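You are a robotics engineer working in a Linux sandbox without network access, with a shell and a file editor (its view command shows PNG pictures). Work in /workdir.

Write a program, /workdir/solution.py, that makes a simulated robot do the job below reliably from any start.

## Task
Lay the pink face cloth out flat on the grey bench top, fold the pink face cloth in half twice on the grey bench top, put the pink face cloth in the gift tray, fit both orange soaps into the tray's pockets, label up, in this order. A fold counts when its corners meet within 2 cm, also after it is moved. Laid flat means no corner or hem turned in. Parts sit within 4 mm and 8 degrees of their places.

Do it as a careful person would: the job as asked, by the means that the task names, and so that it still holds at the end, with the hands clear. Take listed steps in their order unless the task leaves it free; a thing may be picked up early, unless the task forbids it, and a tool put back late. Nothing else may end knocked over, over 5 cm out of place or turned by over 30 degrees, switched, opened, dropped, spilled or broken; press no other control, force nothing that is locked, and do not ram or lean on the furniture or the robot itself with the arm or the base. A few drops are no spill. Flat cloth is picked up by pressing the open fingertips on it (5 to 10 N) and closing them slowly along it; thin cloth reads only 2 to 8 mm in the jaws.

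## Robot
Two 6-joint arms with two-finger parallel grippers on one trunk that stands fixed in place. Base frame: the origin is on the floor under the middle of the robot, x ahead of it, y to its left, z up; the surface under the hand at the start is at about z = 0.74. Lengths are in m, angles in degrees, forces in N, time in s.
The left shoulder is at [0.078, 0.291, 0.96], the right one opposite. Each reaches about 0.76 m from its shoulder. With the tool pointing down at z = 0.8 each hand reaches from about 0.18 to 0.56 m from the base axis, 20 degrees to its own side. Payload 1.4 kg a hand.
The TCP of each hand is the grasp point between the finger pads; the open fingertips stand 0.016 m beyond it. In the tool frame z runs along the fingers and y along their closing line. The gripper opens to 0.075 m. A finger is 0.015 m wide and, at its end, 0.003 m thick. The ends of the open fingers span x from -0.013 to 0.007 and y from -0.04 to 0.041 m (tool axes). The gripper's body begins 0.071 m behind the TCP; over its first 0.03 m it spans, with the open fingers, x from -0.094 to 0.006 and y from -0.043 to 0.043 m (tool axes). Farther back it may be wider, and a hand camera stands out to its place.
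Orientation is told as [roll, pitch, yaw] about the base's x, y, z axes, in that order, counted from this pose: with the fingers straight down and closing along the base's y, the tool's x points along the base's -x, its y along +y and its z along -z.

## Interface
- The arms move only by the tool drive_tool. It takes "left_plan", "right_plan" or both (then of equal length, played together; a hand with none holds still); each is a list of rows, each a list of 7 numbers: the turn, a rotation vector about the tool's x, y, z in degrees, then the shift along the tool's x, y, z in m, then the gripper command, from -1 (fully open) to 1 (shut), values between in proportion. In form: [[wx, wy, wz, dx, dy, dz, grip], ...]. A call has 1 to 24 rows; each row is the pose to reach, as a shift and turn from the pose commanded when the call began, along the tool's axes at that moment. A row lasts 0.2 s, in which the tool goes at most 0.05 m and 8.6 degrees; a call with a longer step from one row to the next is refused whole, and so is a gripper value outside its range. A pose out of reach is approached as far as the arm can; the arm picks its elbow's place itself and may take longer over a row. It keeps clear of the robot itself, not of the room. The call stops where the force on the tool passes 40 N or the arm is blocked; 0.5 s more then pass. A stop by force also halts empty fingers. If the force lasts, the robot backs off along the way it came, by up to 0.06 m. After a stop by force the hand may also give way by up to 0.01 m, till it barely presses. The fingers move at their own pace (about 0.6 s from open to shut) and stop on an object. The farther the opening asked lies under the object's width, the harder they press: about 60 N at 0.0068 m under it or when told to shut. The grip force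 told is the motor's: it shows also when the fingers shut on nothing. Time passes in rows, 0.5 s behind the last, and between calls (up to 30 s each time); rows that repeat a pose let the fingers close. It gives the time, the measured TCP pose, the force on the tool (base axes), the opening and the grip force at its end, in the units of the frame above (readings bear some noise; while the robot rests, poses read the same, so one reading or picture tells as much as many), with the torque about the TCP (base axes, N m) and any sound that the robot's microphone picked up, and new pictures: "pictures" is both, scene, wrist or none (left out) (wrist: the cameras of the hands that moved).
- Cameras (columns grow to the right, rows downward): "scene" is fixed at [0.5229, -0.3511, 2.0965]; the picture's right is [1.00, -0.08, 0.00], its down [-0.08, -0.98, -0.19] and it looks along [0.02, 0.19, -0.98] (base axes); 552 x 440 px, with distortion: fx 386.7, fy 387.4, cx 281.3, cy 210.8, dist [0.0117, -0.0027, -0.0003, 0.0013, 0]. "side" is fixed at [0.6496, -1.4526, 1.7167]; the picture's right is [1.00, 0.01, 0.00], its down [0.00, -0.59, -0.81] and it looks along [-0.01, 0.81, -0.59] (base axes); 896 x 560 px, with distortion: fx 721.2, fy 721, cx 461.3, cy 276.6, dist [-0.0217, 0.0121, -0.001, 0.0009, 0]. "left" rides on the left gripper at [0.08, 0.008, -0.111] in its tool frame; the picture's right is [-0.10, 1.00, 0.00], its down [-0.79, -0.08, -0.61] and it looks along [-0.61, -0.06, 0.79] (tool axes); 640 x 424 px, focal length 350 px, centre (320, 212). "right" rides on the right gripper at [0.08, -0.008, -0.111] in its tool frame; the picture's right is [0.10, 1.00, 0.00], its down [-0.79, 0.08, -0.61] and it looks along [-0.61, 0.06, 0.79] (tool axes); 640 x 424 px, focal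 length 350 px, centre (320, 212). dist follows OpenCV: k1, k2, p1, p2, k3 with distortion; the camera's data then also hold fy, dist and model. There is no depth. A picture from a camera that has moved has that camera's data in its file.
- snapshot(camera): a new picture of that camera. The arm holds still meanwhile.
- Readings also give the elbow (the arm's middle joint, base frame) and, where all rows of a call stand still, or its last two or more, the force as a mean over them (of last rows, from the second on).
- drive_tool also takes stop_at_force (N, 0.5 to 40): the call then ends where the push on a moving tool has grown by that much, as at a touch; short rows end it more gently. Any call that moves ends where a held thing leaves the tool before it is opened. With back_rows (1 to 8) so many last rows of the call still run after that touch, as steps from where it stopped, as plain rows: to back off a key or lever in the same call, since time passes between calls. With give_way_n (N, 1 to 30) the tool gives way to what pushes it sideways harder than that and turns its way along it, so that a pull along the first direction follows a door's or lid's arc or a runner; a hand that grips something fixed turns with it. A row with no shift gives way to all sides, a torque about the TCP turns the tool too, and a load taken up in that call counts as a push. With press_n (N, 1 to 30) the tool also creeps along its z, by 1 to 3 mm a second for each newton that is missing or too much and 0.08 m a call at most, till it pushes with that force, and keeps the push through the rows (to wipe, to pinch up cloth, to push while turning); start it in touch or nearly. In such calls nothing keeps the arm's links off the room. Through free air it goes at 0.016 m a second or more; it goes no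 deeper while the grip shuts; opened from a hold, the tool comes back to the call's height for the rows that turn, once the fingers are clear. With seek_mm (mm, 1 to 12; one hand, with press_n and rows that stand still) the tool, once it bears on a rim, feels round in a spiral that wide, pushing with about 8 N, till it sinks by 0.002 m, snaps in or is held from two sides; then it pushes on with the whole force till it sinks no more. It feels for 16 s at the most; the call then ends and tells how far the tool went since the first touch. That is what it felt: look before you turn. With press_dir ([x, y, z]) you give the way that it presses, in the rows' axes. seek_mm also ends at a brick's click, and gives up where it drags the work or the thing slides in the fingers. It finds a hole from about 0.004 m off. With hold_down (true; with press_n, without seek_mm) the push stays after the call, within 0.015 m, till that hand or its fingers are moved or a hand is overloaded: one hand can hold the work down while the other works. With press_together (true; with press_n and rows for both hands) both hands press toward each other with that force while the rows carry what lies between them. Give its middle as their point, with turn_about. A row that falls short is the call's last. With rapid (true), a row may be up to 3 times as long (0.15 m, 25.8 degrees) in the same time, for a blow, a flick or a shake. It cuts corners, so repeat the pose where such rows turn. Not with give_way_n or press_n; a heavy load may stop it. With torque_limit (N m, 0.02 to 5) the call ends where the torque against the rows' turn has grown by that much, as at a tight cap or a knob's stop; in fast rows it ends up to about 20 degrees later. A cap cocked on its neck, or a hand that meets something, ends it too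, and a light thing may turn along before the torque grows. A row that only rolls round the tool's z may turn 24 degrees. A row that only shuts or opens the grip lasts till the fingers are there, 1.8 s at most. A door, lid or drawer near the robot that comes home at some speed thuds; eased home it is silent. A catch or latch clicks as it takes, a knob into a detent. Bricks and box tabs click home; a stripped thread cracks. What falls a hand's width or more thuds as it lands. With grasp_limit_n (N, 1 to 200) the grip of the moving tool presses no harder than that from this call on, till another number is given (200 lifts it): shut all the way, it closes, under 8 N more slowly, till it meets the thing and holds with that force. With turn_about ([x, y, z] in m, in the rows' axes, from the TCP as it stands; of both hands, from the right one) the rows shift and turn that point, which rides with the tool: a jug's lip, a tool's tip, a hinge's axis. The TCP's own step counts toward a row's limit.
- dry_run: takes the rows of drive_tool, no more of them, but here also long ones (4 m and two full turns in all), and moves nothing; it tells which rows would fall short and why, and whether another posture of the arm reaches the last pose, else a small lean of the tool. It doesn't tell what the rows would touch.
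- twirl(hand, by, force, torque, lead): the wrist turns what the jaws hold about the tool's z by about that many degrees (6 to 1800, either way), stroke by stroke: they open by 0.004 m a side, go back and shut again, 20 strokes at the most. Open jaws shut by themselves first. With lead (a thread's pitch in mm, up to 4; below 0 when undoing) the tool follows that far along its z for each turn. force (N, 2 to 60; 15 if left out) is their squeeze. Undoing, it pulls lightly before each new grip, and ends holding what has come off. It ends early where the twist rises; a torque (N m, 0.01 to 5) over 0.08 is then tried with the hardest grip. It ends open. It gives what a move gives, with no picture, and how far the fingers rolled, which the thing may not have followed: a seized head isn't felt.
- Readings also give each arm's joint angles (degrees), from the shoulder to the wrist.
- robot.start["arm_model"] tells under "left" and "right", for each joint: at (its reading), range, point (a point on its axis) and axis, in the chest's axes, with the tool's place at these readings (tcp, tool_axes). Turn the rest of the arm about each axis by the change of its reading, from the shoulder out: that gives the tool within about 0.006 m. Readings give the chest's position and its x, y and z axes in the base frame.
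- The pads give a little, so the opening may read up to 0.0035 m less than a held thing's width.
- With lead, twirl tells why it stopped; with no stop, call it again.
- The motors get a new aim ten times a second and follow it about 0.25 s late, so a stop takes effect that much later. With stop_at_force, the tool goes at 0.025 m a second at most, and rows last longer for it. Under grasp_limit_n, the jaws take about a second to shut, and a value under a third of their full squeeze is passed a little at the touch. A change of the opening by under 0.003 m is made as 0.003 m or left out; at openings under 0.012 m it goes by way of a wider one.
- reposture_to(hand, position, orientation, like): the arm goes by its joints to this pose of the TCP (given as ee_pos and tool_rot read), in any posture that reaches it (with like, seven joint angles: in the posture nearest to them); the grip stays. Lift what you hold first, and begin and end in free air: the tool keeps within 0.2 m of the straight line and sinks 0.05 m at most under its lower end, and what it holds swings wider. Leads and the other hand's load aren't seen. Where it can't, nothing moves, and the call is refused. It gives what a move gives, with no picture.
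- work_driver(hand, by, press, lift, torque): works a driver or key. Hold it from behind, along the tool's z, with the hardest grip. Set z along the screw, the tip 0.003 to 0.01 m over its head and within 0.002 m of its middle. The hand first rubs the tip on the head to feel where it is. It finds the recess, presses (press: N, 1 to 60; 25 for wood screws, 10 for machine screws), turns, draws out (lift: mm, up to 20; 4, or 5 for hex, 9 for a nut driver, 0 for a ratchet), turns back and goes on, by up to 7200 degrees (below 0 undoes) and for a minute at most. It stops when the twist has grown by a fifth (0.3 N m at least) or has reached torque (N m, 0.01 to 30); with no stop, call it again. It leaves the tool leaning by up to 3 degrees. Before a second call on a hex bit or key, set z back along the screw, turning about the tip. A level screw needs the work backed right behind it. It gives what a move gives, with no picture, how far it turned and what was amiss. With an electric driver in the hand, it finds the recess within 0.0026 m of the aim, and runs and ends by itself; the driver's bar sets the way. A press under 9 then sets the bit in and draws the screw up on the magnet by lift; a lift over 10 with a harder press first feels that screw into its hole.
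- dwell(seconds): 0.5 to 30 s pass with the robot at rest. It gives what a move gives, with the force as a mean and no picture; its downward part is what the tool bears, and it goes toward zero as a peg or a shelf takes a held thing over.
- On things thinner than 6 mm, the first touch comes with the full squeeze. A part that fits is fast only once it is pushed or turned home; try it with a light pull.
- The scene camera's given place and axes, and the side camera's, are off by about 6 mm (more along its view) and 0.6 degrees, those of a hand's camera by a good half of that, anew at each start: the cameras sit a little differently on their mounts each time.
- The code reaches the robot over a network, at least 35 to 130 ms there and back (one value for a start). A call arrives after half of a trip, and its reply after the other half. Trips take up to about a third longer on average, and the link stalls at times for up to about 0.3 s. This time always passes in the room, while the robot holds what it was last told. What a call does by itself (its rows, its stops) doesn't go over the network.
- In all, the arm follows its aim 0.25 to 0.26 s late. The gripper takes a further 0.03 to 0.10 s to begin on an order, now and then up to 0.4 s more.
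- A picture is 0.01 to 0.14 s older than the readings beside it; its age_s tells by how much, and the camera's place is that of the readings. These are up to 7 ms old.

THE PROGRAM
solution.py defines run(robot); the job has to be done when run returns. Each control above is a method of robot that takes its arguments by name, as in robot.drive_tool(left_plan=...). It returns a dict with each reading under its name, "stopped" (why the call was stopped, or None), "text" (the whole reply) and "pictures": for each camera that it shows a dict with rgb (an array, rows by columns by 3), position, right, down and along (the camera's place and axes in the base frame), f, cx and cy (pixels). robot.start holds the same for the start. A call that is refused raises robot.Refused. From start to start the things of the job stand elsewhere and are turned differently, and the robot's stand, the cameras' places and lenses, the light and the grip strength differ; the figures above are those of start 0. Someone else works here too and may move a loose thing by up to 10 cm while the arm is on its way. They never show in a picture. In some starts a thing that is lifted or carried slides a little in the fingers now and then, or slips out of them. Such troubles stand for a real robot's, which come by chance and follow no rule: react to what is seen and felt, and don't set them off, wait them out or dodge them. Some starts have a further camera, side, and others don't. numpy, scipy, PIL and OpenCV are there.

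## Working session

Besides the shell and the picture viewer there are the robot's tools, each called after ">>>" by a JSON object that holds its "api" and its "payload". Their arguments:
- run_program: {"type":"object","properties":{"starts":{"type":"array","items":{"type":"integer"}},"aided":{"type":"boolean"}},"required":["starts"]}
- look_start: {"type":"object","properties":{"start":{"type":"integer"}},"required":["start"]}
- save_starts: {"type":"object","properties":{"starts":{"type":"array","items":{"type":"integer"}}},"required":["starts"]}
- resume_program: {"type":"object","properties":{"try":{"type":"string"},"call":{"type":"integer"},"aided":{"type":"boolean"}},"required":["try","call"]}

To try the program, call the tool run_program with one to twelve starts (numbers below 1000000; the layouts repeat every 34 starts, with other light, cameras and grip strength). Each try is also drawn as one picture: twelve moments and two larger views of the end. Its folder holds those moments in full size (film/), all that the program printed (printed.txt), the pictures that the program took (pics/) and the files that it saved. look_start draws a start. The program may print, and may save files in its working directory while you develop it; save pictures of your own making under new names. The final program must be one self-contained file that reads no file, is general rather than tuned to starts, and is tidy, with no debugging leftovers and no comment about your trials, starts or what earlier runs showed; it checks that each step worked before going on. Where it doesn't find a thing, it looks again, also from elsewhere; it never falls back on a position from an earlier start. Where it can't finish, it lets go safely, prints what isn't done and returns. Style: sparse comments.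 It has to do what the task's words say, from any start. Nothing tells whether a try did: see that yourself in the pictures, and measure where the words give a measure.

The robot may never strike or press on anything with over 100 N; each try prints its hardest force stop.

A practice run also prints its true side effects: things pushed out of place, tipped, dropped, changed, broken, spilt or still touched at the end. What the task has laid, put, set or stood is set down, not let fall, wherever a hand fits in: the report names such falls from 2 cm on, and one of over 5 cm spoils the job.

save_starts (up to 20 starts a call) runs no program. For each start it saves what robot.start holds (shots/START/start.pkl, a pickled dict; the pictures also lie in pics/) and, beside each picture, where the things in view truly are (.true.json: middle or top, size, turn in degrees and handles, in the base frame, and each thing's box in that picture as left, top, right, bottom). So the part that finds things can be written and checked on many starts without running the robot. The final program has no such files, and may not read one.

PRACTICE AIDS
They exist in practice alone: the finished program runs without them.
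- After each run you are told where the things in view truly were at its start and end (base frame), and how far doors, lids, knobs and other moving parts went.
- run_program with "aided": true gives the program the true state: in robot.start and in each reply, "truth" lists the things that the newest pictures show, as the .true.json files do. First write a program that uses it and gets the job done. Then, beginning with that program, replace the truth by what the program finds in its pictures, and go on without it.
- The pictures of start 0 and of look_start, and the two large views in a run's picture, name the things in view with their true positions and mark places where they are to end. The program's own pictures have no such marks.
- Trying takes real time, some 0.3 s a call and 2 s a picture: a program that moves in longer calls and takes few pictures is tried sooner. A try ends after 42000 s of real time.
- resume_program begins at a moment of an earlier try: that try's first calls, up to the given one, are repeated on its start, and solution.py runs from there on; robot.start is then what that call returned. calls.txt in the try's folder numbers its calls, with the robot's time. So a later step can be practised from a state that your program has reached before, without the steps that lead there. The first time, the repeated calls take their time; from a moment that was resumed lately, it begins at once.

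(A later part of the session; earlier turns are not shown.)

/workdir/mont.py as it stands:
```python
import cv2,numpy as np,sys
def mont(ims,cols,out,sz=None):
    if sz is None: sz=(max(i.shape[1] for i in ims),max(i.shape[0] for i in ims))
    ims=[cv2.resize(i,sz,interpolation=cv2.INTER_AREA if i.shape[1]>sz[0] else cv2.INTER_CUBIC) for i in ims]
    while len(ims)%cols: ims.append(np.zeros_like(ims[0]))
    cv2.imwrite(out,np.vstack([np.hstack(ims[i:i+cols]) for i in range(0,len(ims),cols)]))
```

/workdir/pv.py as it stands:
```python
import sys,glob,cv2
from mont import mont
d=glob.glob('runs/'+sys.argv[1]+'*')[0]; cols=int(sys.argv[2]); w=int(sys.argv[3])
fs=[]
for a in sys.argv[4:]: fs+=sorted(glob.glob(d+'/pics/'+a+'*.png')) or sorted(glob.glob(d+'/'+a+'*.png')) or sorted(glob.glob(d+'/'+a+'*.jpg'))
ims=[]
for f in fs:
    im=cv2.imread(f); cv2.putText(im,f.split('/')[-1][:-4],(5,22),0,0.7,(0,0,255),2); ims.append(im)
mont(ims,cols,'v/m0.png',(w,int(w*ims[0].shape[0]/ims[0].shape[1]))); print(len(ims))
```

View /workdir/v/m0.png

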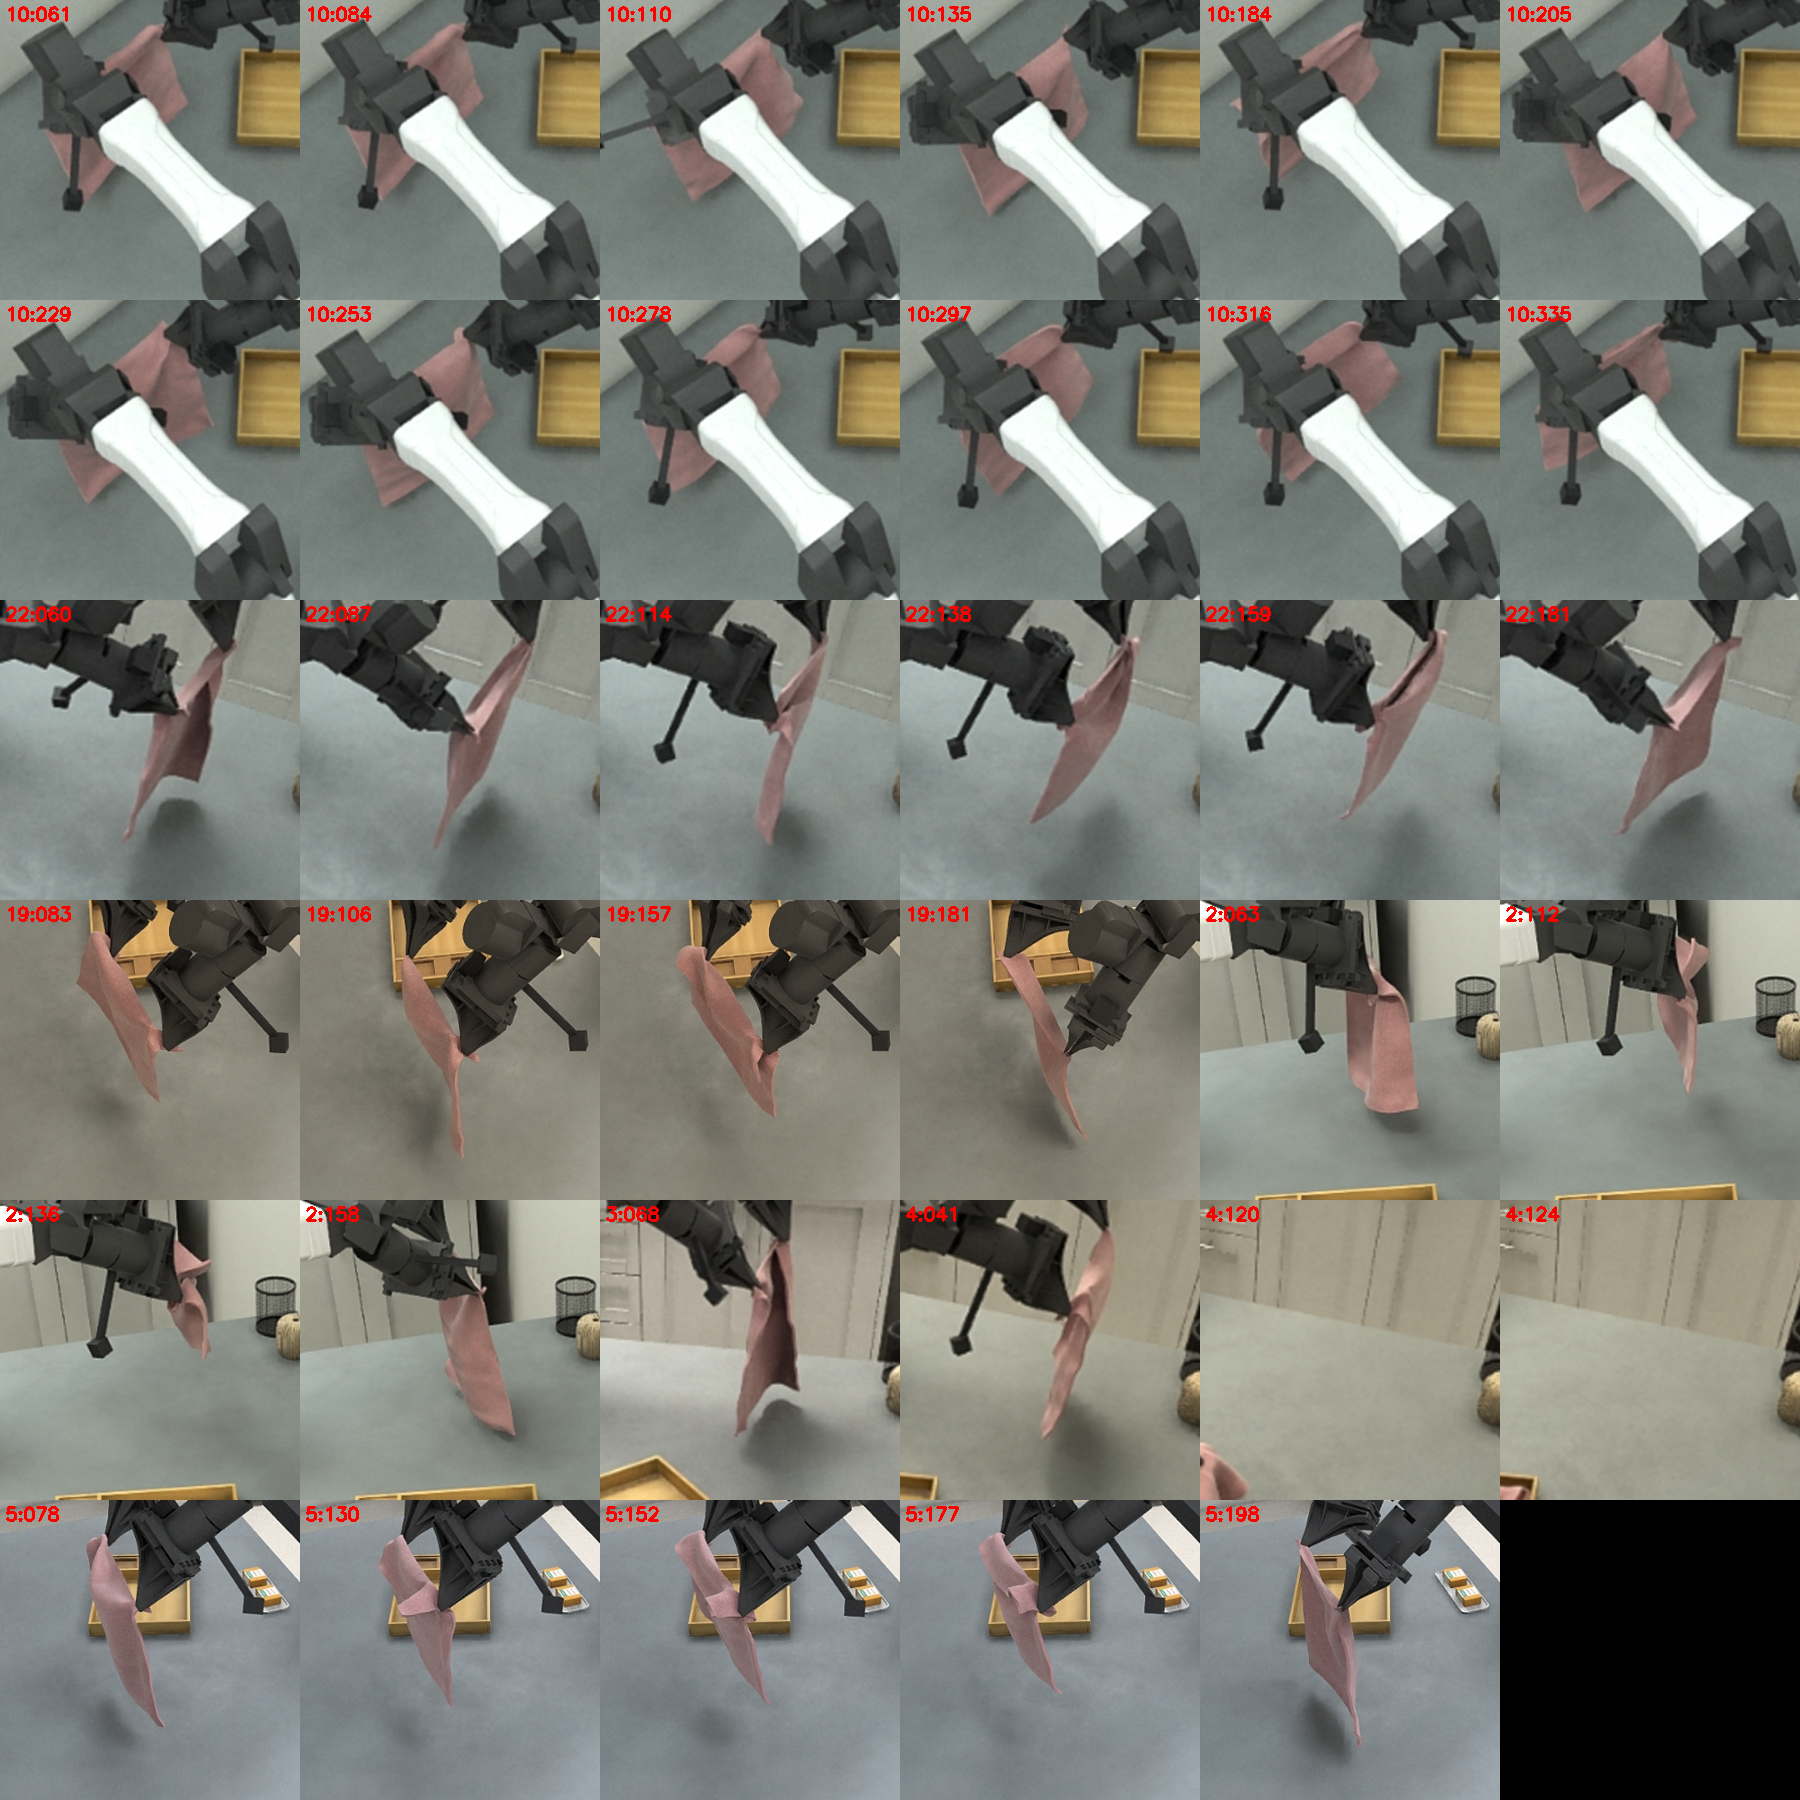

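```bash
cd /workdir && for n in 10 22 5 2 19 3; do echo -n "== $n: "; awk '/^LAY/{printf "\n  %s ", $0; on=1} /^(PULL|FOLD)/{on=0} on&&/pinch|regrip/{w[$3]=$(NF-1)" "$NF} on&&/^LOOK/{printf "%s %s -> %s", w["l"], w["r"], $3; on=0}' runs/013_start$n/log.txt | sed 's/array//g'; echo; done; grep -h "pinch[01]" runs/013_*/log.txt | awk '{split($NF,a,"="); k=$1 (a[2]<20?" weak":" strong"); c[k]++} END{for(k in c)print k,c[k]}'; sed -n '/^STOW/,$p' runs/013_start4/log.txt | grep -v "bring\|  held\|  soap\|  tray \[[0-9]" | cut -c1-160; python3 pv.py 013_start4 4 480 108 112 117 118 119 12 131
```

```text
== 10: 
  LAY [([0.26, 0.22]), ([0.41, 0.01])] w=0.004 ff=50.5 w=0.0045 ff=51.1 -> area=0.88
  LAY [([0.3 , 0.27]), ([0.31, 0.01])] w=0.0043 ff=51.6 w=0.0045 ff=41.1 -> area=0.87
  LAY [([0.53, 0.27]), ([0.54, 0.01])] w=0.0045 ff=51.1 w=0.0075 ff=29.2 -> area=0.74
  LAY [([0.52, 0.21]), ([ 0.45, -0.05])] w=0.0035 ff=43.9 w=0.0055 ff=33.3 -> area=1.02
  LAY [([0.41, 0.26]), ([0.34, 0.  ])] w=0.0045 ff=39.0 w=0.0055 ff=37.4 -> area=0.62
  LAY [([0.47, 0.27]), ([0.48, 0.01])] w=0.0045 ff=35.6 w=0.0037 ff=51.4 -> area=0.85
  LAY [([0.52, 0.27]), ([0.52, 0.01])] w=0.0037 ff=36.3 w=0.0045 ff=47.1 -> area=0.86
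  LAY [([0.55, 0.22]), ([ 0.49, -0.04])] w=0.0043 ff=51.1 w=0.003 ff=50.9 -> area=0.85
  LAY [([0.31, 0.26]), ([0.31, 0.01])] w=0.0083 ff=49.8 w=0.0077 ff=14.1 -> area=0.83
  LAY [([0.31, 0.26]), ([0.32, 0.01])] w=0.0053 ff=32.5 w=0.005 ff=51.2 -> area=0.83
  LAY [([0.31, 0.26]), ([0.31, 0.01])] w=0.0055 ff=35.8 w=0.006 ff=27.5 -> area=0.85
  LAY [([0.31, 0.26]), ([0.31, 0.01])] 
== 22: 
  LAY [([0.55, 0.26]), ([0.57, 0.04])] w=0.008 ff=41.3 w=0.004 ff=57.9 -> area=0.90
  LAY [([0.55, 0.24]), ([ 0.5 , -0.01])] w=0.0042 ff=45.3 w=0.0038 ff=47.1 -> area=0.83
  LAY [([0.31, 0.26]), ([0.31, 0.01])] w=0.0036 ff=57.4 w=0.007 ff=25.4 -> area=0.85
  LAY [([0.32, 0.27]), ([0.31, 0.02])] w=0.0061 ff=56.8 w=0.0046 ff=48.2 -> area=0.81
  LAY [([0.3 , 0.26]), ([0.31, 0.01])] w=0.0072 ff=24.1 w=0.0063 ff=26.6 -> area=0.81
  LAY [([0.55, 0.23]), ([ 0.5 , -0.03])] 
== 5: 
  LAY [([0.28, 0.22]), ([0.44, 0.03])] w=0.0036 ff=56.2 w=0.0042 ff=53.8 -> area=1.00
  LAY [([0.37, 0.27]), ([0.36, 0.01])] w=0.0048 ff=49.1 w=0.0057 ff=36.3 -> area=0.66
  LAY [([0.3 , 0.26]), ([ 0.32, -0.  ])] w=0.0063 ff=20.4 w=0.004 ff=56.1 -> area=0.70
  LAY [([0.31, 0.26]), ([0.32, 0.  ])] w=0.0063 ff=28.9 w=0.0061 ff=39.2 -> area=0.68
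  LAY [([0.49, 0.25]), ([ 0.48, -0.01])] w=0.004 ff=55.9 w=0.0038 ff=55.7 -> area=1.01
== 2: 
  LAY [([0.28, 0.28]), ([0.38, 0.04])] w=0.0035 ff=50.1 w=0.0043 ff=49.9 -> area=0.97
  LAY [([0.37, 0.34]), ([0.33, 0.07])] w=0.0078 ff=26.0 w=0.0066 ff=21.2 -> area=0.69
  LAY [([0.3 , 0.27]), ([0.32, 0.  ])] w=0.0072 ff=32.0 w=0.0066 ff=37.8 -> area=0.68
  LAY [([0.51, 0.22]), ([ 0.45, -0.03])] w=0.0042 ff=49.7 w=0.0035 ff=50.0 -> area=0.99
== 19: 
  LAY [([0.36, 0.35]), ([0.22, 0.13])] w=0.004 ff=54.0 w=0.0046 ff=53.9 -> area=0.89
  LAY [([0.31, 0.26]), ([0.29, 0.01])] w=0.0046 ff=34.5 w=0.0033 ff=51.9 -> area=0.99
  LAY [([0.36, 0.28]), ([0.35, 0.01])] w=0.0067 ff=18.7 w=0.0046 ff=52.0 -> area=0.61
  LAY [([0.48, 0.26]), ([ 0.47, -0.  ])] w=0.0037 ff=47.4 w=0.004 ff=54.7 -> area=1.01
== 3: 
  LAY [([0.54, 0.25]), ([0.53, 0.04])] w=0.0057 ff=52.1 w=0.0036 ff=45.5 -> area=0.84
pinch1 strong 45
pinch1 weak 6
pinch0 weak 19
pinch0 strong 36
STOW
  sight right [5. 4.] [-6. -2.] 0.97
  sight right [ 1. -6.] [-1.  2.] 0.94
  touch   t=149 r p=[0.477 0.137 0.787] e=[ 0.8  4.5 11.9] rot=[51.  0. -5.] F=[-5. -2.  5.] w=0.0615 ff=0.1
  pinch1  t=153 r p=[0.487 0.149 0.763] e=[ 9.2 -3.5  8.7] rot=[51. -1. -6.] F=[-9. -9. 10.] w=0.007 ff=27.2
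  carry   t=156 r p=[0.483 0.172 0.896] e=[ 3.8 -0.4 -8.7] rot=[53. -2. -6.] F=[-2. -0. -4.] w=0.0067 ff=25.4
  carry   t=160 r p=[ 0.489 -0.209  0.906] e=[ 2.  -1.4  0.3] rot=[ 50.  -1. -79.] F=[ 6.  0. -1.] w=0.0063 ff=23.1
  tray [-1.289 14.471 -3.853] {'rough': 0.59, 'tray': [0.33, 0.94, 0.94, 0.94, 0.94, 0.94, 0.94, 0.94, 0.94, 0.94]}
  carry   t=165 r p=[ 0.413 -0.21   0.773] e=[ 6.8 -1.3  5.7] rot=[ 52.  -0. -78.] F=[2. 1. 5.] w=0.0065 ff=22.8
  carry   t=168 r p=[ 0.369 -0.22   0.852] e=[11.8 -0.7 12. ] rot=[ 53.  -0. -78.] F=[ 3.  2. -3.] w=0.0285 ff=0.1
LOOK t=173/1051 area=0.28 angles=[103, 88, 99, 90] open=0.28 top=0.796 oc=[[0.546, -0.258, 0.782], [0.529, -0.208, 0.777], [0.524, -0.235, 0.759], [0.517, -0.26
GAPS stow 1-0:[-52, -7] 2-3:[-31, 13] 0-3:[-4, 30] 1-2:[-25, 10] z [42, 37, 19, 20] max 61
off centre -0.0005513246932025978 0.033720751802137766
SURVEY 173.0 [ 0.444 -0.244  0.774] -79 [array([ 0.24 , -0.35 ,  0.754]), array([ 0.236, -0.272,  0.754])] {'rough': 1.09, 'tray': (1.09, 0.7519699848167065), '
PLAN right [-0.4 -0. 17.8] [168.  0. 90.] 0 0
  at soap [ 0.2 0.4 17.3] [168.1 -0.1 90.2] want [-0.4 -0. 17.8] [168.  0. 90.] {'soap': [0.99, 0.99, 0.99, 0.99, 0.99, 0.99, 0.99]}
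  grip    t=190 r p=[ 0.24  -0.343  0.768] e=[-1.  -0.1 -0.5] rot=[ 3. 10.  1.] F=[-1.  1.  3.] w=0.0515 ff=15.8
  tray [ 447.9 -233.4 779.4] [ -0.  2.6 -81.1] {'tray': [0.99]}
  MISFIT [-0.844 -5.725 45.433] 3.2 2.3 | true [-0.3 -4.7 46. ] 3 0 tray [0.444, -0.238] -79.0
  tray [ 448.2 -235.4 780.8] [ -0.1  2.9 -80.9] {'tray': [0.98]}
  MISFIT [-0.774  2.305 13.383] -0.2 0.2 | true [ 0.2  3.4 14. ] 0 2 tray [0.444, -0.238] -79.0
  lower   t=205 r p=[ 0.512 -0.33   0.794] e=[1.  0.5 6.7] rot=[  0.  15. -81.] F=[ 7. -3. -0.] w=0.0515 ff=15.8
  tray [ 448.3 -234.2 780.1] [ -0.  2.7 -80.5] {'tray': [0.97]}
  MISFIT [ 0.075 -0.368  4.167] -0.5 0.8 | true [0.6 0.2 4. ] 0 3 tray [0.444, -0.238] -79.0
  tray [ 448. -233.3 779.9] [ -0.1  2.9 -80.5] {'tray': [0.98]}
  MISFIT [ 1.192 -0.853 13.861] -0.3 0.7 | true [ 1.6  0.  13. ] 0 2 tray [0.444, -0.238] -79.0
  tray [ 447.1 -233.2 780.3] [ -0.4  3.1 -80.4] {'tray': [0.98]}
  MISFIT [ 0.448  1.784 13.709] -0.0 0.4 | true [ 1.   2.2 14. ] 0 2 tray [0.444, -0.238] -79.0
  lower   t=219 r p=[ 0.512 -0.327  0.796] e=[ 2.4 -0.4 10.1] rot=[  0.  15. -80.] F=[10. -3.  1.] w=0.0515 ff=16.3
  tray [ 448.7 -234.1 779.5] [ 0.1  2.7 -80.5] {'tray': [0.97]}
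  MISFIT [0.391 2.571 7.038] 0.1 0.4 | true [1.2 3.2 7. ] 1 3 tray [0.444, -0.238] -79.0
  tray [ 448.7 -235.2 781.2] [ -0.3  3.1 -80.8] {'tray': [0.98]}
  MISFIT [ 1.171  1.347 13.709] 0.1 0.6 | true [ 2.  2. 13.] 1 2 tray [0.444, -0.238] -79.0
  tray [ 447.6 -233.6 779.4] [ -0.1  2.8 -80.5] {'tray': [0.98]}
  MISFIT [-0.875 -2.262 15.779] 0.0 0.3 | true [ 0.2 -1.7 16. ] 1 2 tray [0.444, -0.238] -79.0
  lower   t=234 r p=[ 0.512 -0.331  0.791] e=[ 2.2 -0.4  5. ] rot=[  0.  14. -80.] F=[11. -3. -0.] w=0.0515 ff=15.3
  tray [ 448.4 -234.8 779.8] [ 0.  2.6 -80.6] {'tray': [0.97]}
  MISFIT [ 0.269 -1.191  1.306] 0.1 0.5 | true [ 1.4 -0.9  1. ] 1 2 tray [0.444, -0.238] -79.0
  SEATED [-0.049 -1.092 -1.069] 0.3 4.4 | true [0.6 0.2 0. ] 1 0 tray [0.444, -0.238] -79.0 {'soap': [0.99, 0.99, 0.99, 0.99, 0.99, 0.99, 0.99], 'tray': [0.91]}
SURVEY 241.7 [ 0.445 -0.244  0.775] -79 [array([ 0.236, -0.272,  0.754])] {'rough': 1.06, 'tray': (1.06, 0.6595315420971111), 'soaps': [0.42, 0.33, 0.03]}
PLAN right [-0.4 -0. 17.8] [168.  0. 90.] 1 0
  at soap [ 1.3 -2.4 16.6] [168.2  0.4 90.2] want [-0.4 -0. 17.8] [168.  0. 90.] {'soap': [0.99, 0.99, 0.99, 0.2, 0.99, 0.99, 0.99]}
  grip    t=256 r p=[ 0.236 -0.264  0.769] e=[-0.4 -1.2 -0.3] rot=[ 2. 11.  1.] F=[-1. -0.  2.] w=0.0515 ff=15.8
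  tray [ 448.9 -236.7 779.2] [ 0.7  2.4 -81. ] {'tray': [0.94]}
  MISFIT [-1.672 -7.174 44.759] 2.7 1.7 | true [-2.1 -6.8 45. ] 3 0 true [0.6 0.2 0. ] 1 0 tray [0.444, -0.238] -79.0
  tray [ 448. -236.2 779. ] [ 0.8  2.4 -80.5] {'tray': [0.91]}
  MISFIT [-0.957  0.385 14.902] -0.5 0.7 | true [-0.7  0.1 14. ] 0 2 true [0.6 0.2 0. ] 1 0 tray [0.444, -0.238] -79.0
  lower   t=270 r p=[ 0.42  -0.344  0.795] e=[ 0.   3.5 10.5] rot=[  1.  16. -80.] F=[ 4. -3.  4.] w=0.0515 ff=15.5
  tray [ 449.3 -237.6 778.2] [ 0.9  1.9 -80.5] {'tray': [0.91]}
  MISFIT [-0.227  5.619  7.042] -0.2 2.3 | true [0.2 5.  7. ] 0 4 true [0.6 0.2 0. ] 1 0 tray [0.444, -0.238] -79.0
  tray [ 448.4 -236.7 778.2] [ 0.8  2.1 -80.4] {'tray': [0.91]}
  MISFIT [ 0.788 -0.932 14.036] -0.1 0.1 | true [ 1.1 -1.2 14. ] 1 2 true [0.6 0.2 0. ] 1 0 tray [0.444, -0.238] -79.0
  tray [ 448.6 -237.5 779.1] [ 0.8  2.1 -80.5] {'tray': [0.91]}
  MISFIT [-2.61   3.203 10.761] 0.3 0.4 | true [-2.1  3.4 11. ] 1 2 true [0.6 0.2 0. ] 1 0 tray [0.444, -0.238] -79.0
  tray [ 448.7 -236.6 779.1] [ 1.  2.2 -80.5] {'tray': [0.9]}
  MISFIT [ 0.674  0.932 15.853] -0.1 0.6 | true [ 0.5  0.9 15. ] 1 2 true [0.6 0.2 0. ] 1 0 tray [0.444, -0.238] -79.0
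  lower   t=289 r p=[ 0.422 -0.347  0.79 ] e=[ 2.3 -2.   4.9] rot=[  1.  14. -80.] F=[ 8. -4. -0.] w=0.0515 ff=16.9
  tray [ 448.9 -237.  779. ] [ 1.  2.2 -80.4] {'tray': [0.91]}
  MISFIT [1.183 0.027 1.387] 0.0 1.4 | true [ 1.2 -0.3  1. ] 1 2 true [0.6 0.2 0. ] 1 0 tray [0.444, -0.238] -79.0
  SEATED [ 1.166 -0.078 -0.314] -0.3 4.6 | true [1.4 0.7 0. ] 0 0 true [0.6 0.2 0. ] 1 0 tray [0.444, -0.238] -79.0 {'soap': [0.99, 0.99, 0.99, 0.99, 0.99, 0.99
LOOK t=296/1470 area=0.28 angles=[106, 86, 99, 89] open=0.28 top=0.796 oc=[[0.546, -0.258, 0.782], [0.529, -0.208, 0.777], [0.524, -0.236, 0.759], [0.517, -0.26
GAPS end 1-0:[-52, -7] 2-3:[-30, 13] 0-3:[-4, 30] 1-2:[-26, 10] z [42, 37, 19, 20] max 61
8
```

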